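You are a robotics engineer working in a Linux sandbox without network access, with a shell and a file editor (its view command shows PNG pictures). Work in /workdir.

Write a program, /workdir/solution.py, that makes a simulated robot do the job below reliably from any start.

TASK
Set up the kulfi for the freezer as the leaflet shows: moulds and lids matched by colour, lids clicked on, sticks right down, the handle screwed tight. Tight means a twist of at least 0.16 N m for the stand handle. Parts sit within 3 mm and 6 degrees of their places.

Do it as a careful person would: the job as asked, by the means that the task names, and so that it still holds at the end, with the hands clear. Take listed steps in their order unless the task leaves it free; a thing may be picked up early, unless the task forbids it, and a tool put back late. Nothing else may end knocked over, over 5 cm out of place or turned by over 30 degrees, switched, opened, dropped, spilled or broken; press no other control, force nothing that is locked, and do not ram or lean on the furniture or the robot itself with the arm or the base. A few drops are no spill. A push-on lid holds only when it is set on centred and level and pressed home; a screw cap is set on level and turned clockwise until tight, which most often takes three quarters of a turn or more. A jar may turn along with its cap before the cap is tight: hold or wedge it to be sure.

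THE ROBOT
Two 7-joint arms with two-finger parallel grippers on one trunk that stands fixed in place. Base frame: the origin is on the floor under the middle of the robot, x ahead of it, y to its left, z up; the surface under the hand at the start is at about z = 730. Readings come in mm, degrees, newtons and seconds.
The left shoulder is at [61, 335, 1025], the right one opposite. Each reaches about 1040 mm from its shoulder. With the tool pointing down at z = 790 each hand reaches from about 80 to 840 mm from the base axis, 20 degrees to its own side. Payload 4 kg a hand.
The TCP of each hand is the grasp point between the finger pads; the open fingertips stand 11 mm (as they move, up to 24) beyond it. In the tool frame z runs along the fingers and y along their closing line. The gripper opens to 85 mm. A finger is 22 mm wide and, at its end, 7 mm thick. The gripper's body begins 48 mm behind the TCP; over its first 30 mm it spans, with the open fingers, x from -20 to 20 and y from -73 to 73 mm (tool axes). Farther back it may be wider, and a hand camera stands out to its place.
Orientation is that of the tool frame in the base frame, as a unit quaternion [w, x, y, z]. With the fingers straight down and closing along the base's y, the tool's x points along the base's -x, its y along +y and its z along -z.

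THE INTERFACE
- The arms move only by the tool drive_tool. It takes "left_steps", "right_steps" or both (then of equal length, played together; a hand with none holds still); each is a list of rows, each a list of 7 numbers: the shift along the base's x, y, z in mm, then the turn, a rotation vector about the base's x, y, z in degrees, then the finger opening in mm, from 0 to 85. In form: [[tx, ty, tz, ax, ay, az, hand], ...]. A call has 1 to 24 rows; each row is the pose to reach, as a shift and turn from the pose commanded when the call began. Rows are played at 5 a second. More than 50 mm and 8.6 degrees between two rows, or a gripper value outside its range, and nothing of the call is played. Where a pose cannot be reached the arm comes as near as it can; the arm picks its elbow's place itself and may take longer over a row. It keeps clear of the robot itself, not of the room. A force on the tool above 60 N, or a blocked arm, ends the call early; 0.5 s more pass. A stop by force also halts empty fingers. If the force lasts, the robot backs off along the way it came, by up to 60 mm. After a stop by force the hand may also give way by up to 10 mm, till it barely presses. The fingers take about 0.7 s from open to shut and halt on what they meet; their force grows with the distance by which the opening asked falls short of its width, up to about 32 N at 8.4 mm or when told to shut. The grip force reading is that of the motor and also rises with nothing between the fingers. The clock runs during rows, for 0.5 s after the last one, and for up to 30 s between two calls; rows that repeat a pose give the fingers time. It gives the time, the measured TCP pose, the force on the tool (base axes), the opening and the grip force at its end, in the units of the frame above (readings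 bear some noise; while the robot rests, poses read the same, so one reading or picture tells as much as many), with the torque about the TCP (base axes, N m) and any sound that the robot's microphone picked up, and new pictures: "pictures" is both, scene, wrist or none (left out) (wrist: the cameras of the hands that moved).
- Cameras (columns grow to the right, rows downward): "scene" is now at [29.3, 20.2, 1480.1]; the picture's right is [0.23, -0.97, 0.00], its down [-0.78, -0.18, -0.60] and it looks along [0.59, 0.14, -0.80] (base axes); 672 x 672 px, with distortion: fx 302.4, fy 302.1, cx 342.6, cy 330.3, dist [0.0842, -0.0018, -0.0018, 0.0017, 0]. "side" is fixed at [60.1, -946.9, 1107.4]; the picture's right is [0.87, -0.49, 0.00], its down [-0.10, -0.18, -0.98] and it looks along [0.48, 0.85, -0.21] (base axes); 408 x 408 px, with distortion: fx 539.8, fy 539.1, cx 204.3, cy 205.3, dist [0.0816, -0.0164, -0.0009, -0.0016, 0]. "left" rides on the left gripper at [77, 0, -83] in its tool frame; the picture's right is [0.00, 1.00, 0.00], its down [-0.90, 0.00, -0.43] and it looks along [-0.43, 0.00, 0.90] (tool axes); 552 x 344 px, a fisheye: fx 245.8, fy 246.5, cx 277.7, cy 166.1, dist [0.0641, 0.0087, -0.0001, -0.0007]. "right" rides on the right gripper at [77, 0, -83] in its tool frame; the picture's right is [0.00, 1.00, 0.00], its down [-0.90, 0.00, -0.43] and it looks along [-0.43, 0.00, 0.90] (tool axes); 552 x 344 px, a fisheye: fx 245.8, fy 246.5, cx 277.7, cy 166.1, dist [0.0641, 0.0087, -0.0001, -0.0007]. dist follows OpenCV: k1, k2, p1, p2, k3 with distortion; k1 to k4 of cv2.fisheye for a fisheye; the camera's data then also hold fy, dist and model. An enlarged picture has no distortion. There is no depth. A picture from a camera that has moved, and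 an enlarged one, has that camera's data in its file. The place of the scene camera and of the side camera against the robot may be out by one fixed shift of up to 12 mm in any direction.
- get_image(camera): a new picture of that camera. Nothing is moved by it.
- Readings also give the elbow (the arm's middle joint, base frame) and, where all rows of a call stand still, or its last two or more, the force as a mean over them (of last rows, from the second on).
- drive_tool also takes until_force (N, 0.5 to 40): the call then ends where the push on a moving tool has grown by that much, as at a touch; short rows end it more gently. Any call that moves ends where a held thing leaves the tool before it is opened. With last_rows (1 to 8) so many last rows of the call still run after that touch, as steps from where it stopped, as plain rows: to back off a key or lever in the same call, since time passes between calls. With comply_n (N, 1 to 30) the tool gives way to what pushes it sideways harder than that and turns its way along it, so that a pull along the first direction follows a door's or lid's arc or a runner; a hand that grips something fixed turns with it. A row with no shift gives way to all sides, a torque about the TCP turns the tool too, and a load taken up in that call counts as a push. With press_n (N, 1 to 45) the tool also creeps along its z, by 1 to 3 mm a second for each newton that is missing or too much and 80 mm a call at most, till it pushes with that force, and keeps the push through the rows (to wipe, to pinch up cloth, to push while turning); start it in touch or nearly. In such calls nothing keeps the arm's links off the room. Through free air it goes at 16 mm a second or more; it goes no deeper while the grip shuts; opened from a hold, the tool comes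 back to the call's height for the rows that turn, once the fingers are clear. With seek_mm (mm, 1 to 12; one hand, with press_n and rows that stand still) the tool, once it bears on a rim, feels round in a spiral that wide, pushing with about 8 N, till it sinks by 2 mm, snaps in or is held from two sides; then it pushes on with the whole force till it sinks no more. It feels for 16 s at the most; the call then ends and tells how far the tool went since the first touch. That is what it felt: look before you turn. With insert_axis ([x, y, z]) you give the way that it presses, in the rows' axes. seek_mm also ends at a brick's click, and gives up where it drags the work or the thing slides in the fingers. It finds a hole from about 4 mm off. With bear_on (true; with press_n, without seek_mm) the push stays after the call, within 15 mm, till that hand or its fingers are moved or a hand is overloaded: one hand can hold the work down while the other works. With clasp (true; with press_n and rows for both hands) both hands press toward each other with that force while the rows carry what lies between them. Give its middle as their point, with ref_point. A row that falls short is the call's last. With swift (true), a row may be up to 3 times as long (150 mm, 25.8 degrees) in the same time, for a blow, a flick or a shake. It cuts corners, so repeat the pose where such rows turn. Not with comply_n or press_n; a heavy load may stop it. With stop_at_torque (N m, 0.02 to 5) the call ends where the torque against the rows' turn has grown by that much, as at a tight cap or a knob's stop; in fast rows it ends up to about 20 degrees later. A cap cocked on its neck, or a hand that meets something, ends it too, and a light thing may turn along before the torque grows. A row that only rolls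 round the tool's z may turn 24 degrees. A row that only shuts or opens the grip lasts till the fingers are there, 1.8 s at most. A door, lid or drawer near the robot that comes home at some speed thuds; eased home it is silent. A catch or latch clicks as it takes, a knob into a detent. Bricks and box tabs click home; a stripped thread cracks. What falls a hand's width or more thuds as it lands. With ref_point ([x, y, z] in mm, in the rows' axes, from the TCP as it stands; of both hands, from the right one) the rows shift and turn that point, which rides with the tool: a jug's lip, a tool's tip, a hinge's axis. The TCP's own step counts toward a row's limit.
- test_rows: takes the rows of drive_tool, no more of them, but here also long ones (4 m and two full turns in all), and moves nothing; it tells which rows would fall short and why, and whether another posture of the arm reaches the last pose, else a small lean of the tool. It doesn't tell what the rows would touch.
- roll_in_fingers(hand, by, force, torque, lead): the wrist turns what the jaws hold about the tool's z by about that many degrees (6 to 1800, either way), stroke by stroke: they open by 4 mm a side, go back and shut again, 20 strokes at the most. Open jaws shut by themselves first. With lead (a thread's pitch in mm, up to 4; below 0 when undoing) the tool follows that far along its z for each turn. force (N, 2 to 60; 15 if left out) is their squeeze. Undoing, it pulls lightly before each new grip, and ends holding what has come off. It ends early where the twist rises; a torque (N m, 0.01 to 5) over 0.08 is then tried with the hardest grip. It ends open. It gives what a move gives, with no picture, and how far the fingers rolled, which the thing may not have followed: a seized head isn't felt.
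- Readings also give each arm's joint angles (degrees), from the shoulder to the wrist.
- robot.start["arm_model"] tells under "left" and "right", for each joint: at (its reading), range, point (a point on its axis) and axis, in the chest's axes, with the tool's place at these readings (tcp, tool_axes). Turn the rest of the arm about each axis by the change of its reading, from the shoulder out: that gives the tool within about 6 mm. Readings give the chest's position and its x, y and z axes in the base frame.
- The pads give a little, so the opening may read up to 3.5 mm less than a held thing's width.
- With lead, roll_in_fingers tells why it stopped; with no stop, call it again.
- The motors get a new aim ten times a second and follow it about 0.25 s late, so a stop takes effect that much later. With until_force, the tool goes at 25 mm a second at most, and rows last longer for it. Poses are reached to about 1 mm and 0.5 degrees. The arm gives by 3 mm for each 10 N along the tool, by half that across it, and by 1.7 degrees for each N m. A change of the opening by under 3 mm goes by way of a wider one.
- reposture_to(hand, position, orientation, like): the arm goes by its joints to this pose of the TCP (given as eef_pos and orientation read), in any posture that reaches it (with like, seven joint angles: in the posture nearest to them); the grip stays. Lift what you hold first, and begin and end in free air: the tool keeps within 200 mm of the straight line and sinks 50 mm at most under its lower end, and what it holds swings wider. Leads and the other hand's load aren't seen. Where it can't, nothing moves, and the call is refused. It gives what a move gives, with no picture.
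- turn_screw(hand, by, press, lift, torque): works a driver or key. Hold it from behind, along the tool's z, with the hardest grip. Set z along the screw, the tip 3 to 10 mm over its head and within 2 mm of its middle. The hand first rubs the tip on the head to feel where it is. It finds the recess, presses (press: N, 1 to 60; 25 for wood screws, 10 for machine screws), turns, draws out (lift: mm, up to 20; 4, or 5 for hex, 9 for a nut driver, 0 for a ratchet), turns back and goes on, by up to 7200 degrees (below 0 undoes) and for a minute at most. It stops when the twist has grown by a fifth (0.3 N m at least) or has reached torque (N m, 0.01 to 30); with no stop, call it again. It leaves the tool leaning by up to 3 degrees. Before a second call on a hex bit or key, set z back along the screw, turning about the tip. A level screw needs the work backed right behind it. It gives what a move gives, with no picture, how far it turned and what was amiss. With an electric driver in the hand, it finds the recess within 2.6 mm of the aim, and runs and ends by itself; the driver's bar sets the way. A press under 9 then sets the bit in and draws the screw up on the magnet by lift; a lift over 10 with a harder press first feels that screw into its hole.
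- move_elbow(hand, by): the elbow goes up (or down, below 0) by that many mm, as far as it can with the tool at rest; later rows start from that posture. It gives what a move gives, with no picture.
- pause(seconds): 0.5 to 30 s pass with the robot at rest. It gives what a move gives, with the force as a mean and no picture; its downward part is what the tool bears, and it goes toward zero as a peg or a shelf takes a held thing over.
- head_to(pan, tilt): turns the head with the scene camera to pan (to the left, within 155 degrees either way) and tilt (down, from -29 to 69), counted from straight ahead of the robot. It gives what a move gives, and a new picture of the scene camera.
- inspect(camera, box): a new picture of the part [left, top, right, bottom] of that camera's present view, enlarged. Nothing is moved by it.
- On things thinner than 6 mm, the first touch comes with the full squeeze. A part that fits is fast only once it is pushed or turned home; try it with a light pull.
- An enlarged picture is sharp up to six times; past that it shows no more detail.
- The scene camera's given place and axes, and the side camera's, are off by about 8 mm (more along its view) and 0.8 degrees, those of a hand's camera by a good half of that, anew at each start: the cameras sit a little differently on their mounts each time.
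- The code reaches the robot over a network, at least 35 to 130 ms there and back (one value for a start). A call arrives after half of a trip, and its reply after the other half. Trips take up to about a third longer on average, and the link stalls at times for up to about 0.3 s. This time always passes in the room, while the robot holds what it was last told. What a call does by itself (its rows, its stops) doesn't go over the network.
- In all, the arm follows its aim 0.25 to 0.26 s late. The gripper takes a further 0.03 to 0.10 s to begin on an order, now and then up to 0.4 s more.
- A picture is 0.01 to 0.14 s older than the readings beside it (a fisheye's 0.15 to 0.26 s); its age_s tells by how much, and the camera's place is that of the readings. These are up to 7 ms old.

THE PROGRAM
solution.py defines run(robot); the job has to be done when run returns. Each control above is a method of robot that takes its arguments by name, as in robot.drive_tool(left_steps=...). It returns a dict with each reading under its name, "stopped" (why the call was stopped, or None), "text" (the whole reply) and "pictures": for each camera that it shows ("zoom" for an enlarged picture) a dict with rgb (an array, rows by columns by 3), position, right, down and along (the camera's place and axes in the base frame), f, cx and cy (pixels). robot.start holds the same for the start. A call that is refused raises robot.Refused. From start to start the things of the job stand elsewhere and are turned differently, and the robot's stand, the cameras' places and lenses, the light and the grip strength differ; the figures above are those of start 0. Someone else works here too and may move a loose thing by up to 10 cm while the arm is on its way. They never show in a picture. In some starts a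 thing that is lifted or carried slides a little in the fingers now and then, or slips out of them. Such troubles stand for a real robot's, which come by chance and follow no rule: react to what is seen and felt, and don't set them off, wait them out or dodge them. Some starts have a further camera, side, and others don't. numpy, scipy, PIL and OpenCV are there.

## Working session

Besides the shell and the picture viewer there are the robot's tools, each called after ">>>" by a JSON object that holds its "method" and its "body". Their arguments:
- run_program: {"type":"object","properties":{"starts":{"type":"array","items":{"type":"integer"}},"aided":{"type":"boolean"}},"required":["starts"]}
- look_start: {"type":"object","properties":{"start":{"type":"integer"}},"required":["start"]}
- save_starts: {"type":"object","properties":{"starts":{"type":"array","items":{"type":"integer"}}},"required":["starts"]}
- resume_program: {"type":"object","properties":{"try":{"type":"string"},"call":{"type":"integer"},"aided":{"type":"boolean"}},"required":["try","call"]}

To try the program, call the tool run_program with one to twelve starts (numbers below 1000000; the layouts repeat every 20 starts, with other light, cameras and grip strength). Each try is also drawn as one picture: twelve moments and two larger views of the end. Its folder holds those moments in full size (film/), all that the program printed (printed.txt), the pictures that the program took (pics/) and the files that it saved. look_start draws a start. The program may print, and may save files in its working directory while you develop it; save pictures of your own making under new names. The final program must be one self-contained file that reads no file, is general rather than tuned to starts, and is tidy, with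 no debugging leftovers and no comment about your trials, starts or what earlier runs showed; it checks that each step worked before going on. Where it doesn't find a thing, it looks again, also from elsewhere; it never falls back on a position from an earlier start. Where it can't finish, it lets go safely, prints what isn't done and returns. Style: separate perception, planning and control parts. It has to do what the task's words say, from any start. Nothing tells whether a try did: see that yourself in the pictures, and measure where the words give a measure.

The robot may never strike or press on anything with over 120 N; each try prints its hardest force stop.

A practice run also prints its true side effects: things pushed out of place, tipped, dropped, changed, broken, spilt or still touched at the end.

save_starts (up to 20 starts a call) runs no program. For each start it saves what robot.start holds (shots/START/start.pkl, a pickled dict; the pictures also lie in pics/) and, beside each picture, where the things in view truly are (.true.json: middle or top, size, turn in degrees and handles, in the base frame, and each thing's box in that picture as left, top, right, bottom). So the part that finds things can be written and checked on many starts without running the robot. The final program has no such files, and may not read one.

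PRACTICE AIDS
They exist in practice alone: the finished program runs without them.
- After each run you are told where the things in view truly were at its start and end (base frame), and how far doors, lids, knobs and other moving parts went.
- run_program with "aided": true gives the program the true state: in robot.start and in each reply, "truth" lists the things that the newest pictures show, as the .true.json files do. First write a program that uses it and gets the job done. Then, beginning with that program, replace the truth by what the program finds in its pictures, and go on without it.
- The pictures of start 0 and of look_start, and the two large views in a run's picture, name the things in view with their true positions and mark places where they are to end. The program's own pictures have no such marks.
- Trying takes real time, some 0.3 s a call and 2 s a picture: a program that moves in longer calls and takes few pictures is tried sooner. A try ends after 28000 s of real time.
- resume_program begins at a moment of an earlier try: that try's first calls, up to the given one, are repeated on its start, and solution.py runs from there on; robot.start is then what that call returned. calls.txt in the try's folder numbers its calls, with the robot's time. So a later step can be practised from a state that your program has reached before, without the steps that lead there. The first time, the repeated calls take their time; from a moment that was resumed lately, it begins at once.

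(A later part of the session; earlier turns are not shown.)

```bash
cd /workdir/dev; cat src/30_planning.py src/40_control.py
```

```text
# ======================================================================================
# Planning: which hand, which grip and which way, clear of everything that was seen
# ======================================================================================

WRIST = 309.5                                   # from the TCP back to the wrist joint
REACH = 727.0                                   # from the shoulder to the wrist joint
UPPER_ARM, FOREARM = 420.0, 315.0
STEEPEST = 78.0                                 # the upper arm flips round where it is upright
TRANSIT = TABLE + 128                           # the top of the tallest thing that may be moved


@dataclass(frozen=True)
class Grip:
    height: float                               # of the grip, above the part's foot
    depth: float                                # of the grip, beyond the TCP
    width: float                                # the opening that is read with the part held
    wide: float                                 # the opening for coming down over the part
    loose: float                                # the opening for letting go
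    entry: float                                # how far above its seat the part first meets it
    standoff: float                             # how far back the hand stands to see the seat
    ceiling: float                              # the TCP's greatest height on the way
    lean: float                                 # the lean that is liked best


GRIPS = {"mould": Grip(86, 4, 39.5, 58, 50, 51, 45, TABLE + 232, 15),
         "lid": Grip(6.5, 0, 48, 62, 55, 10.5, 60, TABLE + 172, 15),
         "stick": Grip(113, 10, 5.7, 22, 16, 72, 11, TABLE + 298, 10),
         "handle": Grip(109, 12, 30.6, 48, 44, 13, 125, TABLE + 296, 5)}


def grip_offset(kind, lean):
    """Where the grip lies in the tool frame. A lid is taken with the pads' lowest corner."""
    grip = GRIPS[kind]
    if kind != "lid":
        return np.array([0.0, 0.0, grip.depth])
    across = -7 * min(1.0, lean / 35)
    below = grip.height - 2.0 - (11 + across) * np.sin(np.radians(lean))
    return np.array([across, 0.0, fingertip(grip.width) - below / np.cos(np.radians(lean))])


def grip_pose(part, yaw, lean):
    pose = np.array([0, 0, 0, yaw, lean, 0.0])
    axes, point = tool_axes(pose), part.at(GRIPS[part.kind].height)
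    if part.kind == "stick":                    # the pads set it upright in its hole
        point = point + axes[:, 1] * (axes[:, 1] @ (part.at(12) - point))
    pose[:3] = point - axes @ grip_offset(part.kind, lean)
    return pose


def shifted(pose, shift):
    return pose + np.r_[shift, 0, 0, 0]


def at_height(pose, height):
    return np.r_[pose[:2], height, pose[3:]]


def pose_from(position, axes, near_yaw):
    yaw, pitch, roll = Rotation.from_matrix(axes * [1, -1, -1]).as_euler("ZYX", degrees=True)
    return np.r_[position, near_yaw + (yaw - near_yaw + 180) % 360 - 180, -pitch, roll]


def heading(shoulder, point):
    return float(np.degrees(np.arctan2(point[1] - shoulder[1], point[0] - shoulder[0])))


def stretch(shoulder, pose):
    return float(np.linalg.norm(pose[:3] - WRIST * tool_axes(pose)[:, 2] - shoulder))


def steepness(shoulder, pose):
    """How steeply the upper arm rises."""
    reach = min(stretch(shoulder, pose), REACH)
    rise = pose[2] - WRIST * tool_axes(pose)[2, 2] - shoulder[2]
    bend = np.clip((UPPER_ARM ** 2 + reach ** 2 - FOREARM ** 2) / (2 * UPPER_ARM * reach), -1, 1)
    return float(np.degrees(np.arcsin(rise / reach) + np.arccos(bend)))


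def gripper_points(gap):
    """Points on the faces of the gripper's boxes, in the tool frame."""
    points = []
    for low, high in gripper_boxes(gap):
        spacing = 7 if high[2] > -30 else 16
        counts = np.ceil((high - low) / spacing).astype(int) + 1
        cells = np.stack(np.meshgrid(*map(np.linspace, low, high, counts)), -1).reshape(-1, 3)
        points.append(cells[((cells == low) | (cells == high)).any(1)])
    return np.concatenate(points)


def columns_of(parts):
    """Upright columns (x, y, radius, top) that enclose the parts and their racks."""
    columns = []
    for part in parts:
        if part.tilt > 10:
            columns += [(*part.at(h)[:2], part.radius + 2, part.at(h)[2] + part.radius)
                        for h in np.linspace(0, part.length, 9)]
        elif part.kind == "lid":
            columns += [(*part.foot[:2], part.radius, part.foot[2] + 12),
                        (*part.foot[:2], 9, part.foot[2] + part.length)]
        else:
            top = part.at(part.length)
            columns.append((*top[:2], part.radius + apart(top, part.foot) / 2, top[2]))
            if part.kind == "stick":
                columns.append((*part.foot[:2], 27, TABLE + RACK_HEIGHT))
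    return np.array(columns).reshape(-1, 4)


def gaps_to(points, columns):
    """How far each point is beside and above each of the columns that are near."""
    low, high = points.min(0) - 60, points.max(0) + 60
    near = columns[((columns[:, :2] + columns[:, 2:3] > low[:2])
                    & (columns[:, :2] - columns[:, 2:3] < high[:2])).all(1)]
    beside = np.hypot(points[:, :1] - near[:, 0], points[:, 1:2] - near[:, 1]) - near[:, 2]
    return beside, points[:, 2:] - near[:, 3]


def clearance(pose, body, columns):
    """The least distance of the tool's points from the columns, at this pose and above it."""
    points = body @ tool_axes(pose).T + pose[:3]
    points = points[points[:, 2] < columns[:, 3].max() + 30]
    return float(np.maximum(*gaps_to(points, columns)).min(initial=30)) if len(points) else 30.0


def ways_to_grip(shoulders, part, gap, columns):
    """{(side, lean): (cost, pose)}: the best turn of the hand for each lean that will do."""
    body, ways = gripper_points(gap), {}
    for side, shoulder in shoulders.items():
        for lean in range(0, 56, 5):
            best = (np.inf, None)
            for turn in sorted(range(-90, 91, 10), key=abs):
                pose = grip_pose(part, heading(shoulder, part.foot) + turn, lean)
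                highest = at_height(pose, GRIPS[part.kind].ceiling)
                reach = max(stretch(shoulder, pose), stretch(shoulder, highest))
                cost = 0.03 * abs(turn) + 0.1 * max(0.0, reach - 690)
                cost += 0.5 * max(0.0, steepness(shoulder, highest) - STEEPEST)
                if reach < REACH and cost < best[0]:
                    room = clearance(pose, body, columns)
                    cost += 0.12 * max(0.0, 12 - room) ** 2
                    if room > 0.5 and cost < best[0]:
                        best = (cost, pose)
            if best[1] is not None:
                ways[side, lean] = best
    return ways


def screw_stroke(shoulder, handle, lean):
    """The widest stroke in which the hand can turn the handle at this lean (0: none)."""
    ahead = heading(shoulder, handle.foot)
    for stroke in (180, 120, 90, 60):
        ends = [grip_pose(handle, ahead + side * stroke / 2, lean) for side in (-1, 1)]
        if max(stretch(shoulder, shifted(pose, 6 * UP)) for pose in ends) < REACH - 15:
            return stroke
    return 0


@dataclass
class Transfer:
    cost: float
    side: str
    part: Part
    slot: int
    take: np.ndarray
    put: np.ndarray


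def plan_transfer(shoulders, stand, kind, parts, columns_without, busy_side):
    """Pairs the parts with the empty places, and returns the easiest transfer of them."""
    grip, slots = GRIPS[kind], stand.vacancies(kind)
    seats = [stand.seat(kind, slot) for slot in slots]
    takes = [ways_to_grip(shoulders, part, grip.wide, columns_without(part)) for part in parts]
    puts = [ways_to_grip(shoulders, seat, grip.loose, columns_without(None)) for seat in seats]
    costs, transfers = np.full((len(parts), len(seats)), 1e3), {}
    for i, j in np.ndindex(costs.shape):
        for side, lean in takes[i].keys() & puts[j].keys() if parts[i].name == seats[j].name else ():
            cost = 0.15 * abs(lean - grip.lean) + 0.01 * max(0, lean - grip.lean - 10) ** 2
            cost += 1.5 * (side != busy_side)
            if kind == "handle":
                cost += 900 / (screw_stroke(shoulders[side], seats[j], lean) + 0.1)
            (first, take), (second, put) = takes[i][side, lean], puts[j][side, lean]
            if cost + first + second < costs[i, j]:
                costs[i, j] = cost + first + second
                transfers[i, j] = Transfer(costs[i, j], side, parts[i], slots[j], take, put)
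    chosen = [transfers[pair] for pair in zip(*linear_sum_assignment(costs)) if pair in transfers]
    return min(chosen, key=lambda transfer: transfer.cost, default=None)


def clear_height(pose, body, columns, floor):
    """The TCP's least height at which the tool's points pass well over all that is near."""
    points = body @ tool_axes(pose).T + pose[:3] * [1, 1, 0]
    points = points[points[:, 2] < 170]
    beside, above = gaps_to(points, columns)
    return 15 + max(floor - points[:, 2].min(), -above[beside < 12].min(initial=np.inf))


def drawn_in(shoulder, start, goal):
    """A waypoint between two poses, if the arm is too short for the straight line."""
    excess = max(stretch(shoulder, pose) for pose in np.linspace(start, goal, 9)[2:-2]) - REACH
    middle = (start + goal) / 2
    return [shifted(middle, -(1.5 * excess + 5) * bearing(heading(shoulder, middle)))] * int(excess > 3)


def plan_way(shoulder, start, goal, body, columns, floor):
    """Waypoints to a pose: up as far as need be, across, and straight down."""
    nearer, farther = sorted((start, goal), key=lambda pose: pose[0])
    ways = []
    for corners in ([start, goal], [start, np.r_[nearer[0], farther[1:]], goal]):
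        height = max(clear_height(pose, body, columns, floor) for a, b in zip(corners, corners[1:])
                     for pose in np.linspace(a, b, int(apart(a, b) / 15 + abs(b - a)[3:].max() / 8) + 2))
        way = [at_height(pose, max(pose[2], height)) for pose in corners]
        ways.append((height + 40 * len(corners), way + [goal]))
    way = min(ways, key=lambda way: way[0])[1]
    return way[:1] + [pose for a, b in zip(way, way[1:]) for pose in (*drawn_in(shoulder, a, b), b)]


def upright_pose(shoulder, pose, load, foot):
    """The pose next to the given one that has the load on a point, as upright as is in reach."""
    axes = tool_axes(pose)
    axis = axes @ load.axis
    axes = turn_by(unit(np.cross(axis, UP)) * np.degrees(np.arccos(np.clip(axis[2], -1, 1)))) @ axes
    outward = bearing(heading(shoulder, foot) - 90)
    for tilt in range(20):
        tilted = turn_by(tilt * outward) @ axes
        pose = pose_from(foot - tilted @ load.foot, tilted, pose[3])
        if stretch(shoulder, pose) < REACH + 4:
            break
    return pose


def plan_look(shoulder, camera, target, distance, lean, spin):
    """A pose that has the target in the picture, leaning out farther if the reach needs it."""
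    sight = camera.axes[2] - 0.14 * camera.axes[1]
    for lean in range(lean, 66, 5):
        axes = tool_axes([0, 0, 0, heading(shoulder, target), lean, 0]) @ turn_by(-spin * UP)
        position = target - axes @ (camera.offset + distance * unit(sight))
        pose = pose_from(position, axes, 0.0)
        if stretch(shoulder, pose) < REACH - 25 and position[2] > TABLE + 190:
            return pose if steepness(shoulder, pose) < STEEPEST + 4 else None
    return None


# ======================================================================================
# Control: one hand
# ======================================================================================

GIVE = 0.6                                      # mm that the arm yields to a push of 1 N
EASY_POSTURE = [0, 25, 0, 85, 0, 70, 0]


class Slipped(Trouble):
    """What the hand held is gone."""


class Hand:
    def __init__(self, robot, side, readings):
        self.robot, self.side, self.readings = robot, side, readings
        model = robot.start["arm_model"][side]
        chest = np.array(readings["chest axes"]).T
        self.shoulder = readings["chest position"] + chest @ model["point"][1]
        self.yaw = 0.0
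        self.yaw = self.pose[3]
        middle_yaw = self.yaw - model["at"][6] * np.sign(model["axis"][6][2])
        self.yaw -= 360 * round(middle_yaw / 360)           # keeps the last joint off its ends
        self.aim = self.pose                                # the pose that the arm was last told
        self.camera = Camera(robot.start["pictures"][side], self.pose)
        self.opening = min(self.read("finger_gap"), 85.0)
        self.load = None                                    # the part held, in the tool frame
        self.source = None                                  # that part where it was, and the grip
        self.parked = False
        self.heard_snap = False

    def read(self, name):
        return np.array(self.readings[f"{self.side}_{name}"], float)

    @property
    def pose(self):
        axes = Rotation.from_quat(np.roll(self.read("orientation"), -1)).as_matrix()
        return pose_from(self.read("eef_pos"), axes, self.yaw)

    @property
    def push(self):
        return float(self.read("wrist_force")[2])

    @property
    def wound_up(self):
        joints = self.read("joint angles")
        return joints[1] < 0 or np.abs(joints[::2]).max() > 160

    @property
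    def held(self):
        pose = self.pose
        return self.load.moved(pose[:3], tool_axes(pose))

    @held.setter
    def held(self, part):
        pose = self.pose
        self.load = part.moved(-pose[:3], tool_axes(pose).T, pose[:3])

    def body(self):
        """Points on the gripper and on its load, in the tool frame."""
        if self.load is None:
            return gripper_points(self.opening)
        rims = [self.load.at(height) + self.load.radius * self.load.axes @ bearing(angle)
                for height in np.linspace(0, self.load.length, 6) for angle in range(0, 360, 30)]
        return np.r_[gripper_points(GRIPS[self.load.kind].width), rims]

    def drive(self, poses, **options):
        """Plays up to 24 poses as one call. Returns why it stopped, if it did."""
        back = tool_axes(self.aim).T
        rows = [[*(pose - self.aim)[:3], *Rotation.from_matrix(tool_axes(pose) @ back).as_rotvec(True),
                 self.opening] for pose in poses]
        reply = self.robot.drive_tool(**{f"{self.side}_steps": np.array(rows).tolist()}, **options)
        self.readings.update(reply)
        self.parked = False
        self.heard_snap |= any(sound in str(reply.get("heard")) for sound in ("snap", "click"))
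        self.yaw = min(poses, key=lambda pose: abs((pose[3] - self.pose[3] + 180) % 360 - 180))[3]
        miss = self.pose - poses[-1]
        if "press_n" in options:
            self.aim = np.r_[poses[-1][:2], self.pose[2] - GIVE * self.push, self.pose[3:]]
        elif reply["stopped"] or np.abs(miss).max() > 12:
            self.aim = self.pose
        else:
            self.aim = poses[-1] + 0.3 * miss * np.any(np.array(rows)[:, :6])
        if self.load is not None and self.read("finger_gap") < GRIPS[self.load.kind].width - 4:
            lost, self.load = self.held, None
            raise Slipped(f"the {lost.name} slipped out of the {self.side} hand")
        return reply["stopped"]

    def follow(self, waypoints, step=45.0, turn=7.5, rest=0, **options):
        """Goes through the waypoints in straight lines. Returns why it stopped short, if it did."""
        poses, last = [], self.aim
        for pose in waypoints:
            change = pose - last
            length = max(np.linalg.norm(change[:3]) / step, np.linalg.norm(change[3:]) / turn)
            if length > 0.02 or pose is waypoints[-1]:
                poses += list(np.linspace(last, pose, int(length) + 2)[1:])
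                poses += [pose] * (rest if pose is waypoints[-1] else 1)
                last = pose
        for first in range(0, len(poses), 24):
            piece = poses[first:first + 24]
            stopped = self.drive(piece, **options)
            miss = np.abs(piece[-1] - self.pose)
            if stopped or miss[:3].max() > 12 or miss[3:].max() > 4:
                return stopped or "out of reach"
        return None

    def go(self, *waypoints, **options):
        stopped = self.follow(waypoints, **options)
        if stopped:
            raise Trouble(f"the {self.side} hand was stopped: {stopped}")

    def unwind(self, pose):
        """Takes the arm, by its joints, to a pose in free air with the elbow up and forward."""
        quaternion = np.roll(Rotation.from_matrix(tool_axes(pose)).as_quat(), 1)
        self.readings.update(self.robot.reposture_to(
            hand=self.side, position=pose[:3].tolist(), orientation=quaternion.tolist(), like=EASY_POSTURE))
        self.yaw = pose[3]
        self.aim = self.pose

    def trim(self, foot, tolerance):
        """Brings the load's foot over a point, more exactly than a single move does."""
        for _ in range(4):
            if apart(foot, self.held.foot) < tolerance:
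                break
            self.drive([shifted(self.aim, 0.7 * (foot - self.held.foot))] * 2)

    def set_fingers(self, opening):
        self.opening = opening
        if opening > 0:
            self.load = None
        self.drive([self.aim])

    def lower(self, height):
        """Lowers the load till it touches, with its foot near this height. Returns whether it did."""
        drop = self.held.foot[2] - height + 9
        return bool(self.follow([shifted(self.aim, -drop * UP)], step=2.5 if drop < 30 else 4.5, until_force=4))

    def let_go(self):
        self.set_fingers(GRIPS[self.load.kind].loose)
        self.drive([shifted(self.pose, rise * UP) for rise in (10, 35)])
        self.aim = self.pose

    def press(self, force, poses=None, **options):
        """Presses straight down, in place or while it goes through the poses."""
        return self.drive(poses or [self.aim] * 8, press_n=force, insert_axis=[0, 0, -1], **options)

    def look(self, centre=None, radius=0.0, size=280):
        """An enlarged picture of a ball, or else of a square of this size from the far edge."""
        middle = int(self.camera.lens["cx"])
        box = [middle - size // 2, 0, middle + size // 2, size]
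        if centre is not None:
            box = self.camera.box_round(self.pose, centre, radius)
        picture = self.robot.inspect(camera=self.side, box=box)["pictures"]["zoom"]
        return View(picture, self.camera, self.pose, float(self.read("finger_gap")))
```

```bash
cd /workdir/dev; cat src/50_job.py; cat dbg.py; cat off.py; cat lg.sh
```

```text
# ======================================================================================
# Control: the job
# ======================================================================================

SEARCH_AREA = grid(np.arange(450, 1060, 2.5), np.arange(-450, 780, 2.5))
STATIONS = {"left": [(600, 480, 1110, 0, 28, 0), (630, 330, 1090, 0, 8, 0), (600, 160, 1110, 0, 28, 0)],
            "right": [(630, -250, 1090, 0, 8, 0), (600, -160, 1110, 0, 28, 0), (620, -30, 1080, 0, 8, 0)]}
PARKS = {"left": np.array([480, 430, 1060, 0, 0, 0.0]), "right": np.array([480, -430, 1060, 0, 0, 0.0])}
SETTLE = 3                                      # rows at rest before a picture
PITCH = 1.25                                    # of the handle's thread
HOLD_DOWN = 9.0                                 # the push on the handle while it is turned
TIGHT = 0.32                                    # N m, with a good margin over the 0.16 asked for


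class Job:
    def __init__(self, robot):
        readings = dict(robot.start)
        self.hands = {side: Hand(robot, side, readings) for side in SIDES}
        self.stand = Stand(TABLE * UP, 0.0)
        self.loose = []
        self.board = np.zeros((0, 4))
        self.calibrated = set()
        self.busy_side = None

    # ---- getting about -----------------------------------------------------------------

    def scenery(self, but=None):
        parts = [*self.stand.frame(), *self.stand.contents(), *self.loose]
        return [part for part in parts if part is not but]

    def columns(self, but=None):
        stud = (*self.stand.middle[:2], 14, TABLE + STUD_TOP)
        return np.r_[columns_of(self.scenery(but)), [stud], self.board]

    def travel(self, hand, goal, floor=TRANSIT, **options):
        goal = np.array(goal, float)
        hand.go(*plan_way(hand.shoulder, hand.pose, goal, hand.body(), self.columns(), floor), **options)

    def park(self, hand):
        if not hand.parked:
            self.travel(hand, PARKS[hand.side])
            hand.parked = True

    def take_turn(self, side):
        """Gets the other hand out of the way."""
        for hand in self.hands.values():
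            if hand.side != side:
                self.park(hand)
        self.busy_side = side
        return self.hands[side]

    # ---- looking round -----------------------------------------------------------------

    def survey(self):
        """Looks at the whole table with both hands and finds everything anew."""
        views = []
        for side in SIDES:
            hand = self.take_turn(side)
            hand.opening = 85.0
            for station in STATIONS[side]:
                self.travel(hand, station, rest=SETTLE)
                views.append(hand.look())
            if side not in self.calibrated:
                self.calibrate(hand, views)
        find_stand(views, self.stand, SEARCH_AREA)
        fit_stand(views, self.stand, windows=(5, 3, 2.5))
        self.board = find_board(views, self.stand, SEARCH_AREA)
        self.loose = find_standing(views, self.stand, self.board, SEARCH_AREA)

    def calibrate(self, hand, views):
        """Finds how the hand's camera sits on its mount, from the stand seen in several ways."""
        if not self.calibrated:
            find_stand(views, self.stand, SEARCH_AREA)
        views = [view for view in views if view.camera is hand.camera]
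        rings = self.stand.middle + SEATS["ring"] * UP
        for distance, lean, spin in ((290, 5, 70), (250, 10, 0), (290, 5, -70)):
            pose = plan_look(hand.shoulder, hand.camera, rings, distance, lean, spin)
            if pose is not None:
                self.travel(hand, pose, rest=SETTLE)
                views.append(hand.look(rings, 115))
        if not fit_stand(views, self.stand, calibrate=True, windows=(30, 20, 12, 6, 3, 2.5)):
            raise Trouble(f"the {hand.side} camera does not make out the stand")
        self.calibrated.add(hand.side)

    def refind_stand(self, hand):
        """Looks for the stand from higher up, round where it last was."""
        rings = self.stand.middle + SEATS["ring"] * UP
        lean = int(max(hand.pose[4], 20))
        pose = plan_look(hand.shoulder, hand.camera, rings + 50 * bearing(180), 400, lean, 0)
        self.travel(hand, STATIONS[hand.side][-1] if pose is None else pose, rest=SETTLE)
        view = hand.look(size=300)
        span = np.arange(-220, 221, 2.5)
        find_stand([view], self.stand, grid(rings[0] + span, rings[1] + span))
        fit_stand([view], self.stand)

    # ---- taking a part and putting it in -----------------------------------------------

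    def pick(self, hand, part, pose):
        grip, others = GRIPS[part.kind], self.scenery(but=part)
        hand.opening = grip.wide
        hover = part.at(part.length)[2] + 48
        self.travel(hand, at_height(pose, hover), rest=SETTLE)
        view = hand.look(part.at(0.85 * part.length), 55)
        seen = fit_standing([view], find_near(view, part, others, hidden_below(part), 14), others)
        if seen.score < 0.5:
            raise Trouble(f"the {part.name} is no longer where it was seen")
        pose = grip_pose(seen, pose[3], pose[4])
        hand.go(at_height(pose, hover - 12), pose, step=10, until_force=6)
        hand.set_fingers(0)
        if abs(hand.read("finger_gap") - grip.width) > 3.5:
            raise Trouble(f"the fingers did not close on the {part.name}")
        self.loose.remove(part)
        hand.held = squared_up(seen, hand.pose, grip.height)
        hand.source = (hand.held, hand.pose)
        if part.kind != "lid":
            hand.go(shifted(hand.aim, (RACK_HEIGHT + 5) * UP), step=7)

    def put_back(self, hand):
        """Returns the load to where it was taken from."""
        home, pose = hand.source
        self.travel(hand, upright_pose(hand.shoulder, pose, hand.load, home.foot + (RACK_HEIGHT + 6) * UP))
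        hand.lower(home.foot[2])
        if hand.held.foot[2] > home.foot[2] + 12:
            hand.press(6, seek_mm=5)
            hand.lower(home.foot[2])
        hand.let_go()

    def measure_load(self, hand, view):
        """Measures how the load sits in the fingers. Returns how far its foot was off."""
        before = hand.held
        grip_point = before.at(GRIPS[before.kind].height)
        if before.kind == "stick":
            held = find_tip(view, before, grip_point)
        else:
            held = find_held(view, before, grip_point, self.scenery())
        if held.score > (0.3 if before.kind == "stick" else 0.5):
            hand.held = held
        return float(np.linalg.norm(hand.held.foot - before.foot))

    def measure_seat(self, hand, view, slot):
        """The load as it would be when seated, or None if its place does not show."""
        kind = hand.load.kind
        if kind in ("mould", "handle"):
            return self.stand.seat(kind, slot) if fit_stand([view], self.stand, [hand.held]) else None
        seat = self.stand.seat(kind, slot)
        mark = find_seated(view, self.stand, STEPS[STEPS.index(kind) - 1], slot, [*self.loose, hand.held])
        return replace(seat, foot=np.r_[mark.foot[:2], seat.foot[2]]) if mark.score > 0.6 else None

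    def sight(self, hand, slot, pose):
        """Stops short of the seat to measure both it and the load. Returns the load as seated."""
        kind, grip = hand.load.kind, GRIPS[hand.load.kind]
        for _ in range(5):
            seat = self.stand.seat(kind, slot)
            post = upright_pose(hand.shoulder, pose, hand.load,
                                seat.at(grip.entry + 22) - grip.standoff * bearing(pose[3]))
            post[2] = max(post[2], clear_height(post, hand.body(), self.columns(), TRANSIT - 15))
            self.travel(hand, post, rest=SETTLE)
            view = hand.look(size=330)
            if kind in ("lid", "stick"):
                fit_stand([view], self.stand, [hand.held])
            if kind == "stick":
                view = hand.look(hand.held.foot, 48)
            off = self.measure_load(hand, view)
            seat = self.measure_seat(hand, view, slot)
            if seat is None:
                self.refind_stand(hand)
            elif off < 4:
                return seat
        raise Trouble(f"the place for the {hand.load.name} cannot be made out")

    def insert(self, hand, seat, pose, feel):
        """Lowers the load into its seat. Returns whether it got right down."""
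        grip = GRIPS[seat.kind]
        entry = seat.at(grip.entry + 4)
        hand.heard_snap = False
        above = upright_pose(hand.shoulder, pose, hand.load, entry)
        self.travel(hand, shifted(above, 14 * UP), floor=TABLE + RACK_HEIGHT, step=25)
        if not hand.follow([above], step=5, until_force=4):
            hand.trim(entry, 1.2 if seat.kind == "mould" else 0.7)

        def proud():
            return hand.held.foot[2] - seat.foot[2]

        touched = hand.lower(seat.foot[2])
        if seat.kind == "lid":
            if touched and not hand.heard_snap:
                hand.press(15, **({"seek_mm": 3} if feel else {}))
            if touched and not hand.heard_snap and proud() < 7:
                hand.press(21)
            return hand.heard_snap
        allowed = 8 if seat.kind == "handle" else 4
        if feel and allowed < proud() < grip.entry + 3:
            hand.press(9, seek_mm=4)
            touched = hand.lower(seat.foot[2])
        return touched and -3.5 < proud() < allowed

    def put_in(self, hand, slot, pose):
        kind = hand.load.kind
        for attempt in range(4):
            seat = self.sight(hand, slot, pose)
            if self.insert(hand, seat, pose, feel=attempt > 1):
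                break
        else:
            raise Trouble(f"the {seat.name} does not go into its place")
        if kind == "handle":
            self.screw(hand)
            self.stand.has_handle = True
        else:
            self.stand.slots[slot].append(kind)
        hand.let_go()

    # ---- the handle --------------------------------------------------------------------

    def screw(self, hand):
        """Turns the handle, which is held on the stud, clockwise in strokes till it is tight.

        The hand presses down while it turns, which keeps the stand from turning along.
        """
        grip, handle = GRIPS["handle"], self.stand.seat("handle", None)
        lean, level = hand.pose[4], hand.pose[2]
        ahead, stroke = heading(hand.shoulder, handle.foot), screw_stroke(hand.shoulder, handle, lean)
        first, last = ahead + stroke / 2, ahead - stroke / 2
        turned = 0.0
        while turned < 2700:
            start = hand.pose[3]
            stopped = hand.press(HOLD_DOWN, self.round_knob(hand, last, 8), stop_at_torque=0.22)
            turned += start - hand.pose[3]
            if stopped and self.tighten(hand, last - 25):
                return
            if hand.pose[3] < last + 15:
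                hand.set_fingers(grip.loose)
                goal = at_height(grip_pose(handle, first, lean), level - turned / 360 * PITCH)
                yaws = np.linspace(hand.pose[3], first, 14)[1:]
                hand.drive([at_height(grip_pose(handle, yaw, lean), goal[2]) for yaw in yaws] + [goal],
                           swift=True)
                hand.set_fingers(0)
                hand.held = handle.moved((hand.pose - grip_pose(handle, first, lean))[:3] * UP)
        raise Trouble("the handle does not come tight")

    def round_knob(self, hand, yaw, step):
        """Poses that take the hand round the handle's axis to this yaw."""
        start, axis = hand.aim, hand.held.at(GRIPS["handle"].height)
        count = min(24, int(np.ceil(abs(yaw - start[3]) / step)))
        return [np.r_[axis + turn_by(turn * UP) @ (start[:3] - axis), start[3] + turn, start[4:]]
                for turn in np.linspace(0, yaw - start[3], count + 1)[1:]]

    def tighten(self, hand, limit):
        """Turns on in small steps. Returns whether the twist got to TIGHT."""
        for _ in range(12):
            if hand.pose[3] < limit:
                break
            hand.press(HOLD_DOWN, self.round_knob(hand, hand.aim[3] - 2.5, 3) * 4)
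            if hand.read("wrist_torque")[2] > TIGHT:
                return True
        return False

    # ---- the whole ---------------------------------------------------------------------

    def do_step(self, kind):
        shoulders = {side: hand.shoulder for side, hand in self.hands.items()}
        while self.stand.vacancies(kind):
            parts = [part for part in self.loose if part.kind == kind]
            transfer = plan_transfer(shoulders, self.stand, kind, parts, self.columns, self.busy_side)
            if transfer is None:
                raise Trouble(f"no {kind} is in sight and in reach")
            hand = self.take_turn(transfer.side)
            self.pick(hand, transfer.part, transfer.take)
            self.put_in(hand, transfer.slot, transfer.put)

    def recover(self):
        """Frees the busy hand after a mishap, and looks at everything anew."""
        hand = self.hands[self.busy_side]
        if hand.load is not None:
            self.put_back(hand)
        elif hand.opening == 0:
            hand.set_fingers(min(85.0, float(hand.read("finger_gap")) + 12))
        hand.follow([at_height(hand.pose, max(hand.pose[2], TRANSIT + 60))])
        if hand.wound_up:
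            hand.follow([PARKS[hand.side]])
            hand.unwind(PARKS[hand.side] * [1, 0.7, 1, 1, 1, 1])
        self.survey()

    def do_all(self):
        self.survey()
        for kind in STEPS:
            for attempt in range(3):
                try:
                    self.do_step(kind)
                    break
                except Trouble as trouble:
                    print(trouble)
                    self.recover()
            else:
                raise Trouble("gave up")
        for hand in self.hands.values():
            self.park(hand)


def run(robot):
    Job(robot).do_all()


# ---------------- development hooks ----------------
import pickle as _pk, time as _tm, traceback as _tb, json as _js
np.set_printoptions(suppress=True, precision=2, linewidth=220)
_LOG = open("log.txt", "w"); _S = {"n": 0, "r": None, "aided": False, "t0": _tm.time()}
def _log(*a):
    print("%6.1f" % (_S["r"]["t"] if _S["r"] else 0), *a, file=_LOG, flush=True)
def _p(p): return "%s(%.1f,%.1f,%.1f t%.1f s%.2f)" % (p.name, *p.foot, p.tilt, p.score)
_drive = Hand.drive
def _drive2(self, poses, **o):
    _S["r"] = self.readings
    try:
        out = _drive(self, poses, **o)
    finally:
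        r = self.readings
        extra = [l[:150] for l in r["text"].split("\n") if not l.startswith(("t:", "left_", "right_", "chest", "head pan")) and "joints allow" not in l]
        _log(" drive", self.side[0], len(poses), o or "", "->", np.round(self.pose, 1), "miss", np.round((poses[-1] - self.pose)[:3], 1), "gap", float(self.read("finger_gap")), "F", self.read("wrist_force"), "Tz", float(self.read("wrist_torque")[2]), "elb", self.read("joint angles").astype(int), *extra)
    return out
Hand.drive = _drive2
_look = Hand.look
def _look2(self, *a, **k):
    v = _look(self, *a, **k); _S["n"] += 1; v.n = _S["n"]
    cv2.imwrite("v%03d.png" % v.n, v.picture["rgb"][:, :, ::-1])
    _pk.dump(dict(pic={k: x for k, x in v.picture.items() if k != "rgb"}, side=self.side, pose=v.pose, gap=v.gap, error=self.camera.error, load=None if self.load is None else vars(self.held), job=_state()), open("v%03d.pkl" % v.n, "wb"))
    _log("LOOK", v.n); return v
Hand.look = _look2
def _state():
    j = _S.get("job")
    return j and dict(stand=vars(j.stand), loose=[vars(p) for p in j.loose], board=j.board, errors={s: h.camera.error for s, h in j.hands.items()})
_init = Job.__init__
def _init2(self, robot):
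    _init(self, robot); _S["job"] = self
Job.__init__ = _init2
_fit = fit
def fit(views, parts, *a, **k):
    r = _fit(views, parts, *a, **k)
    if len(parts) > 1: _log("   fit", [v.n for v in views], _p(r[0]), "moved", np.round(r[0].foot - parts[0].foot, 1), np.array([p.score for p in r]), views[0].camera.error if k.get("calibrate") else "")
    elif len(views) < 3 and "windows" in k and k["windows"] != (7, 4, 2.5, 2.5): _log("   fit", [v.n for v in views], _p(r[0]), "moved", np.round(r[0].foot - parts[0].foot, 1), "axis", np.round(np.degrees(r[0].axis[:2]), 1))
    return r
def _held(f):
    def g(view, part, *a):
        r = f(view, part, *a); ax = tool_axes(view.pose)
        _log("   HELD", view.n, _p(r), "foot off (tool)", np.round((r.foot - part.foot) @ ax, 1), "turn", np.round(np.degrees(np.cross(part.axis, r.axis)) @ ax, 1)); return r
    return g
find_held, find_tip = _held(find_held), _held(find_tip)
def _wrap(name, show=lambda self, r: ""):
    if not hasattr(Job, name): return
    f = getattr(Job, name)
    def g(self, *a, **k):
        _log(">>", name, *[_p(x) if isinstance(x, Part) else x.side if isinstance(x, Hand) else np.round(x, 1) if isinstance(x, np.ndarray) else x if isinstance(x, (int, str, float)) else "" for x in a])
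        try: r = f(self, *a, **k)
        except Exception as e:
            _log("!!", name, type(e).__name__, e); raise
        _log("<<", name, show(self, r)); return r
    setattr(Job, name, g)
_wrap("survey", lambda s, r: "stand %s %.1f board %d " % (s.stand.middle, s.stand.yaw, len(s.board)) + " ".join(_p(p) for p in s.loose))
for _n in ("pick", "put_in", "insert", "screw", "tighten", "inspect", "stand_up", "recover", "put_back", "sight", "refind_stand"): _wrap(_n)
_run = run
def run(robot):
    try: _run(robot)
    except Exception:
        _log(_tb.format_exc()); print(_tb.format_exc()[-150:])
    _log("real", _tm.time() - _S["t0"])
class _Spy:
    def __init__(s, r): s.__dict__["r"] = r; s.__dict__["seen"] = {}
    def __getattr__(s, n):
        f = getattr(s.r, n)
        if not callable(f) or n == "Refused": return f
        def g(*a, **k):
            out = f(*a, **k); _S["calls"] = _S.get("calls", 0) + 1
            try:
                T = out.get("truth") or []
                T = T["things"] if isinstance(T, dict) else T
                ch = []
                for t in T:
                    p = np.array(t["centre"], float); old = s.seen.setdefault(t["name"], [])
                    if not any(np.linalg.norm(o - p) < 1.8 for o in old):
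                        ch.append("%s(%d,%d,%d y%d t%d)" % (t["name"].replace(" kulfi", "").replace("kulfi ", ""), *p, t["yaw"], t["tilt"])); old.append(p)
                if ch: _log("   TRUTH call", _S["calls"], *ch)
            except Exception as e: _log("truth?", repr(e), str(out.get("truth"))[:300])
            return out
        return g
_run2 = run
def run(robot): _run2(_Spy(robot))
import sys,glob,json,time,pickle
import numpy as np
np.set_printoptions(suppress=True,precision=2,linewidth=200)
for f in sorted(glob.glob('/workdir/dev/src/*.py')): exec(compile(open(f).read(),f,'exec'))
def loadpic(path):
    d=json.load(open(path[:-4]+'.json'))
    d={k:(np.array(v) if isinstance(v,list) else v) for k,v in d.items()}
    d['rgb']=cv2.imread(path)[:,:,::-1].copy(); return d
class Cam0:
    def __init__(s): s.error=np.zeros(6)
def toolpose(p):
    a=np.radians(25.5); y=p['right']; z=np.cos(a)*p['along']-np.sin(a)*p['down']; x=np.cross(y,z)
    R=np.c_[x,y,z]; e=Rotation.from_matrix(R*[1,-1,-1]).as_euler('ZYX',degrees=True)
    return np.r_[p['position']-R@[77,0,-83],e[0],-e[1],e[2]]
def mkview(path,cam,gap): p=loadpic(path); return View(p,cam,toolpose(p),gap)
def draw(view,parts,others=(),floor=-1e9,k=1):
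    im=cv2.resize(view.picture['rgb'][:,:,::-1].copy(),None,fx=k,fy=k)
    for p in parts:
        pts,n=outline(p,view.eye,min(3,p.radius/1.5),[o for o in (*parts,*others) if o is not p],floor)
        if not len(pts): continue
        hid=view.behind_fingers(pts)
        for q,h in zip(view.project(pts),hid): cv2.circle(im,tuple(int(x) for x in np.round((q+.5)*k-.5).clip(-999,9999)),1 if k>1 else 0,(0,0,255) if h else (255,255,0),-1)
    return im
def sheet(ims,cols,out='/workdir/dev/v/a.png',scale=1):
    ims=list(ims)+[np.zeros_like(ims[0])]*(-len(ims)%cols)
    cv2.imwrite(out,cv2.resize(np.vstack([np.hstack(ims[i:i+cols]) for i in range(0,len(ims),cols)]),None,fx=scale,fy=scale,interpolation=cv2.INTER_AREA))
def rundir(r): return glob.glob(f'/workdir/runs/{r}')[0]
def getview(d,n,cams=None):
    k=pickle.load(open(f'{rundir(d)}/v{n:03d}.pkl','rb')); pic=dict(k['pic'],rgb=cv2.imread(f'{rundir(d)}/v{n:03d}.png')[:,:,::-1].copy())
    if cams is None: c=Cam0(); c.error=k['error']
    else: c=cams[k['side']]
    v=View(pic,c,k['pose'],k['gap']); v.n=n; v.k=k; v.load=k['load'] and Part(**k['load'])
    if k['job']: v.stand=Stand(**k['job']['stand']); v.loose=[Part(**p) for p in k['job']['loose']]
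    return v
def P_(p): return "%s(%.1f,%.1f,%.1f t%.1f s%.2f)" % (p.name, *p.foot, p.tilt, p.score)
#!/bin/bash
# lg.sh run from to : compact log
sed -n "${2:-1},${3:-9999}p" /workdir/runs/$1*/log.txt | sed "s/ elb \[[^]]*\]//; s/stopped in row \([0-9]*\) ([a-z]* hand): the force on the tool changed.*/TOUCH \1/; s/{'until_force': \([0-9.]*\)}/uf\1/; s/, 'insert_axis': \[0, 0, -1\]//; s/  */ /g; s/; the commanded.*//" | cut -c1-${W:-230}
```

```bash
cd /workdir/dev; ls /workdir/runs | tail -12; ls /workdir/runs/025_start31* | head -80; W=200 ./lg.sh 025_start31 60 175
```

```text
022_start16
022_start9
023_start23
023_start24
023_start26
023_start27
024_start27
024_start28
025_start28
025_start29
025_start30
025_start31
calls.txt
film
film.png
log.txt
pics
printed.txt
solution.py
v001.pkl
v001.png
v002.pkl
v002.png
v003.pkl
v003.png
v004.pkl
v004.png
v005.pkl
v005.png
v006.pkl
v006.png
v007.pkl
v007.png
v008.pkl
v008.png
v009.pkl
v009.png
v010.pkl
v010.png
v011.pkl
v011.png
v012.pkl
v012.png
v013.pkl
v013.png
v014.pkl
v014.png
v015.pkl
v015.png
v016.pkl
v016.png
v017.pkl
v017.png
v018.pkl
v018.png
v019.pkl
v019.png
v020.pkl
v020.png
v021.pkl
v021.png
v022.pkl
v022.png
v023.pkl
v023.png
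v024.pkl
v024.png
v025.pkl
v025.png
v026.pkl
v026.png
v027.pkl
v027.png
v028.pkl
v028.png
v029.pkl
v029.png
v030.pkl
v030.png
v031.pkl
v031.png
v032.pkl
v032.png
v033.pkl
v033.png
v034.pkl
v034.png
v035.pkl
v035.png
v036.pkl
v036.png
v037.pkl
 123.7 << insert 
 124.7 drive l 1 -> [723.5 198.4 823.9 -11.9 15.3 0.4] miss [0. 0. 0.] gap 49.9 F [-0.4 -0.1 -1.3] Tz 0.0
 125.7 drive l 2 -> [724. 197.1 857.6 -11.9 15.3 0.4] miss [-0.5 1.3 1.3] gap 49.9 F [ 0.1 -0.5 -1. ] Tz 0.01
 125.7 << put_in 
 125.7 >> pick left orange mould(618.1,287.2,735.5 t0.0 s0.86) [617.1 287.3 825.4 -4.9 15. 0. ]
 130.5 drive l 11 -> [614.3 287.9 872.4 -4.8 14.8 -0.3] miss [ 2.8 -0.6 -0.9] gap 58.0 F [-0.1 0.7 -0.2] Tz 0.04
 130.5 LOOK 15
 130.5 fit [15] orange mould(618.0,287.1,733.4 t0.0 s0.77) moved [-0.1 -0.1 -2.1] axis [0. 0.]
 133.5 drive l 7 uf6 -> [615.8 288. 824.5 -4.8 14.8 -0.3] miss [ 1.2 -0.8 -1.3] gap 58.0 F [-0.6 0.2 0.3] Tz 0.0
 135.2 drive l 1 -> [616. 288. 825. -4.8 15. -0.3] miss [ 0.6 -0.6 -1.4] gap 40.2 F [1.2 0.5 0.7] Tz -0.05
 135.2 TRUTH call 46 orange mould(619,288,814 y-92 t1)
 137.1 drive l 6 -> [617.6 288.3 859.7 -4.8 15. -0.3] miss [-1. -0.9 -1.1] gap 40.2 F [ 0. -0.4 -1.1] Tz 0.0
 137.1 << pick 
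 137.1 >> put_in left 1 [664.9 177.2 824.9 -14.7 15. 0. ]
 137.1 >> sight left 1 [664.9 177.2 824.9 -14.7 15. 0. ]
 137.1 TRUTH call 47 orange mould(622,187,903 y-101 t1)
 140.1 drive l 12 -> [620.2 188.3 949. -14.5 15.3 -0.1] miss [0.2 0.5 0.6] gap 40.2 F [ 0. -0.3 -0.5] Tz 0.0
 140.1 LOOK 16
 140.1 HELD 16 orange mould(622.0,187.5,859.2 t0.9 s0.90) foot off (tool) [-0.2 0.1 -2. ] turn [-0.7 -0.3 -0.2]
 140.1 fit [16] base(714.9,137.4,730.0 t0.0 s0.99) moved [0.1 0.2 0. ] [0.99 1. 1. 0.97 0.99 0.96 0.96] 
 140.1 << sight 
 140.1 >> insert left orange mould(666.0,177.1,735.0 t0.0 s0.00) [664.9 177.2 824.9 -14.7 15. 0. ]
 140.1 TRUTH call 49 orange mould(667,177,848 y-101 t0)
 143.0 drive l 7 -> [664.5 177.3 894.1 -14.6 15.4 0.5] miss [-0.6 -0.7 -0.3] gap 40.2 F [ 0.6 0.3 -0.7] Tz -0.03
 143.0 TRUTH call 50 orange mould(667,177,834 y-101 t0)
 144.2 drive l 3 uf4 -> [664.2 177.8 880.3 -14.6 15.5 0.5] miss [-0.3 -1.2 -0.5] gap 40.2 F [ 1.2 0.5 -1.4] Tz 0.03
 144.2 TRUTH call 51 orange mould(665,176,779 y-101 t0)
 147.8 drive l 15 uf4 -> [663.4 177.2 825. -14.6 15.5 0.5] miss [ 0.6 -0.3 -9.6] gap 40.2 F [ 0.4 0.6 -0.3] Tz -0.01 TOUCH 15
 147.8 << insert 
 148.8 drive l 1 -> [663.5 177.4 825. -14.6 15.2 1. ] miss [-0.1 -0.2 0. ] gap 50.6 F [-0.9 -0.2 -0.5] Tz 0.05
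 149.8 drive l 2 -> [662.1 177.7 859.9 -14.9 14.9 1.5] miss [ 1.4 -0.3 0.1] gap 50.6 F [ 0.7 -0.1 0.3] Tz -0.05
 149.8 << put_in 
 149.8 >> pick left pink mould(708.6,419.7,730.0 t0.0 s0.89) [707.6 419.6 819.9 7.4 15. 0. ]
 154.2 drive l 13 -> [710.3 418.1 865.1 7.2 15.1 0.1] miss [-2.7 1.5 0.9] gap 58.1 F [0.2 0.5 0.4] Tz 0.02
 154.2 LOOK 17
 154.2 fit [17] pink mould(709.0,420.0,729.1 t0.0 s0.72) moved [ 0.3 0.2 -0.9] axis [0. 0.]
 157.1 drive l 7 uf6 -> [709.5 419.6 818.4 7.2 15.1 0.1] miss [-1.5 0.2 0.6] gap 58.1 F [ 0.4 -0.2 0. ] Tz 0.04
 158.6 drive l 1 -> [709.4 419.7 818.4 7.6 15.1 -0.3] miss [-1. 0.1 0.4] gap 40.4 F [ 0.5 -1.4 -0.9] Tz 0.0
 158.6 TRUTH call 58 pink mould(709,419,810 y122 t1)
 160.6 drive l 6 -> [709.5 420. 853.9 7.6 15.1 -0.3] miss [-1.1 -0.2 -0.1] gap 40.4 F [-0.8 -0.2 -0.3] Tz 0.01
 160.6 << pick 
 160.6 >> put_in left 5 [772.8 160.1 824.9 -13.8 15. 0. ]
 160.6 >> sight left 5 [772.8 160.1 824.9 -13.8 15. 0. ]
 160.6 TRUTH call 59 pink mould(708,383,747 y150 t85)
 162.5 drive l 15 -> [715.9 373.1 962.6 3.6 15.3 -1.2] miss [ 14.5 -202.6 -15.3] gap 0.0 F [-0.3 -3.7 -0.7] Tz 0.1 stopped in row 7 (left hand): the held thing left the tool
 162.5 !! sight Slipped the pink mould slipped out of the left hand
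 162.5 !! put_in Slipped the pink mould slipped out of the left hand
 162.5 >> recover
 163.5 drive l 1 -> [715.4 376. 963.7 3.9 15.1 -0.8] miss [ 0.5 -2.9 -1.1] gap 12.0 F [0.6 0.5 0.5] Tz 0.01
 164.4 drive l 1 -> [715.1 379.1 964.8 4.3 15.2 -0.2] miss [ 0.3 -3.1 -1.1] gap 12.0 F [ 0.1 -0.8 -0.1] Tz 0.0
 164.4 >> survey
 167.4 drive l 12 -> [ 598.8 481.5 1109.8 0.1 27.9 0.2] miss [ 1.2 -1.5 0.2] gap 85.0 F [ 0. 0.7 -1.2] Tz 0.0
 167.4 LOOK 18
 170.4 drive l 11 -> [ 628.4 332.2 1088.1 0.2 8. 0.4] miss [ 1.6 -2.2 1.9] gap 85.0 F [-0.3 0.2 -0.2] Tz -0.01
 170.4 LOOK 19
 173.4 drive l 11 -> [ 601.1 160.9 1109.9 0.2 28. 0.1] miss [-1.1 -0.9 0.1] gap 85.0 F [0.7 0. 0. ] Tz 0.01
 173.4 LOOK 20
 176.3 drive l 11 -> [ 481.9 430.7 1059.5 0. -0. 0.2] miss [-1.9 -0.7 0.5] gap 85.0 F [ 0.2 1.3 -0.5] Tz 0.02
 179.6 drive r 13 -> [ 628.3 -247.8 1089.4 0. 7.8 -0.1] miss [ 1.7 -2.2 0.6] gap 85.2 F [ 1. -1. -0.5] Tz -0.02
 179.6 LOOK 21
 182.4 drive r 10 -> [ 597.1 -158.4 1111. -0.3 27.8 0.1] miss [ 2.9 -1.6 -1. ] gap 85.2 F [0.1 0.3 0.6] Tz -0.01
 182.4 LOOK 22
 185.4 drive r 10 -> [ 618.8 -30.3 1079.6 0.2 8.1 -0.2] miss [1.2 0.3 0.4] gap 85.2 F [ 0.5 -0.3 0.4] Tz 0.0
 185.4 LOOK 23
 185.4 fit [18, 19, 20, 21, 22, 23] base(714.9,136.8,730.0 t0.0 s0.86) moved [-0.1 1.8 0. ] [0.86 0.96 0.96 1. 0.96 0.97 0.96] 
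 185.4 << survey stand [714.87 136.77 730. ] 80.9 board 280 green lid(679.3,-185.5,730.1 t0.0 s0.96) green lid(854.0,-111.2,729.5 t0.0 s0.95) orange lid(658.2,-88.4,730.3 t0.0 s0.96) orange lid(738.3,
 185.4 << recover 
 218.9 drive r 14 -> [ 480.2 -429.5 1061.3 -0.3 -0.2 -0.1] miss [-0.2 -0.5 -1.3] gap 85.2 F [-0.5 1. 0.6] Tz 0.02
 218.9 >> pick left green mould(530.4,368.2,733.7 t0.0 s0.81) [529.5 367.6 823.6 34. 15. 0. ]
 221.9 drive l 12 -> [529.6 367.6 869.7 34. 15.1 0.2] miss [-0.1 -0. 0. ] gap 58.3 F [-0.4 -0.2 -0.2] Tz 0.01
 221.9 LOOK 24
 221.9 fit [24] green mould(530.6,367.9,733.5 t0.0 s0.78) moved [ 0.2 -0.2 -0.2] axis [0. 0.]
 224.8 drive l 7 uf6 -> [529.1 367.4 824.5 34. 15.1 0.2] miss [ 0.7 -0. -1.1] gap 58.3 F [0.1 0.4 0. ] Tz -0.01
 226.1 drive l 1 -> [529. 367.3 824.6 34. 15.1 0.2] miss [ 0.6 0.1 -0.9] gap 40.4 F [ 0.1 -0.5 0.8] Tz 0.02
 226.1 TRUTH call 80 green mould(531,368,815 y-92 t1)
 227.9 drive l 6 -> [529.2 367.7 860.3 34. 15. 0.1] miss [ 0.4 -0.3 -1.6] gap 40.4 F [ 0. 0.5 -0.6] Tz 0.02
 227.9 << pick 
 227.9 >> put_in left 3 [703.9 75. 824.9 -22. 15. 0. ]
 227.9 >> sight left 3 [703.9 75. 824.9 -22. 15. 0. ]
 227.9 TRUTH call 81 green mould(663,90,904 y-152 t1)
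 232.0 drive l 17 -> [660.9 91.6 949.7 -21.8 15.1 -0.2] miss [ 0.7 0.5 -0.6] gap 39.9 F [-0.5 0. -0.8] Tz 0.0
 232.0 LOOK 25
 232.0 HELD 25 green mould(662.0,90.6,859.6 t1.5 s0.91) foot off (tool) [-0.1 0.2 -1.1] turn [-0.9 -1. -0.3]
 232.0 fit [25] base(715.1,137.4,730.0 t0.0 s0.93) moved [0.2 0.6 0. ] [0.93 0.91 0.98 0.9 1. 1. 0.99] 
 232.0 << sight 
 232.0 >> insert left green mould(705.1,75.2,735.0 t0.0 s0.00) [703.9 75. 824.9 -22. 15. 0. ]
 232.0 TRUTH call 83 green mould(706,74,849 y-152 t0)
 234.7 drive l 7 -> [703.3 74.8 894. -22.3 16. 0.9] miss [-1.4 0.2 0. ] gap 39.9 F [ 0.6 0. -1.3] Tz -0.01
 234.7 TRUTH call 84 green mould(705,74,834 y-152 t0)
 235.9 drive l 3 uf4 -> [701.9 74.7 879.4 -22.3 16. 0.9] miss [-0. 0.3 0.6] gap 39.9 F [ 0.1 0.8 -1. ] Tz -0.01
 235.9 TRUTH call 85 green mould(704,75,779 y-152 t0)
 239.5 drive l 15 uf4 -> [701.8 75.7 824.5 -22.3 16.1 0.9] miss [ 0.1 -0.8 -8. ] gap 39.9 F [0.3 0.1 0.9] Tz -0.03 TOUCH 15
 239.5 << insert 
 240.5 drive l 1 -> [701.8 75.7 824.4 -22.3 16. 0.9] miss [0. 0. 0.1] gap 49.9 F [ 0.7 -0.1 0.3] Tz -0.03
 241.5 drive l 2 -> [701.2 76.1 859.3 -22.3 16. 0.9] miss [ 0.6 -0.4 0.1] gap 49.9 F [ 0.5 -0.1 -1.1] Tz -0.02
 241.5 << put_in 
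 241.5 >> pick left pink mould(533.4,445.9,734.4 t0.0 s0.81) [532.4 445.7 824.2 13.2 15. 0. ]
 246.6 drive l 17 -> [532.3 444.1 869.6 13.1 14.9 0.1] miss [0.1 1.6 0.8] gap 57.8 F [ 0.4 -0.3 0.1] Tz 0.02
 246.6 LOOK 26
 246.6 fit [26] pink mould(534.4,446.2,736.2 t0.0 s0.74) moved [1. 0.3 1.8] axis [0. 0.]
 249.4 drive l 7 uf6 -> [532.8 445.7 825.5 13.1 14.9 0.1] miss [0.6 0.3 0.6] gap 57.8 F [-1.2 0.5 0.1] Tz 0.03
 250.7 drive l 1 -> [533. 445.7 825.9 13.1 14.9 0.1] miss [ 0.2 0.2 -0. ] gap 39.1 F [ 0.6 -0.2 0.5] Tz -0.01
 250.7 TRUTH call 92 pink mould(535,446,815 y-92 t1)
 252.5 drive l 6 -> [533.6 446. 861.9 13.1 14.9 0.1] miss [-0.4 -0.1 -1. ] gap 39.1 F [-0.8 -0.1 -1. ] Tz -0.02
 252.5 << pick 
 252.5 >> put_in left 5 [772.9 160.1 824.9 -13.8 15. 0. ]
 252.5 >> sight left 5 [772.9 160.1 824.9 -13.8 15. 0. ]
 252.5 TRUTH call 93 pink mould(730,169,903 y-119 t1)
 256.6 drive l 17 -> [728.9 169.2 950. -13.7 15.1 -0.2] miss [-0.1 1.7 -2.3] gap 39.1 F [ 0.2 1. -0.5] Tz 0.06
 256.6 LOOK 27
 256.6 HELD 27 pink mould(729.8,168.8,858.8 t1.0 s0.89) foot off (tool) [-1.1 -0.1 1.3] turn [-0.8 -0.5 -0.2]
 256.6 fit [27] base(714.9,137.0,730.0 t0.0 s0.81) moved [-0.1 -0.4 0. ] [0.81 0.97 0. 0.77 0.95 1. 0.99] 
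 256.6 << sight 
 256.6 >> insert left pink mould(773.7,159.6,735.0 t0.0 s0.00) [772.9 160.1 824.9 -13.8 15. 0. ]
 256.6 TRUTH call 95 pink mould(773,158,850 y-119 t1)
 259.3 drive l 7 -> [771.6 158.4 896.6 -13.9 15.5 0.7] miss [ 0.3 0.2 -1.4] gap 39.1 F [ 0. 0.7 -0.7] Tz 0.01
```

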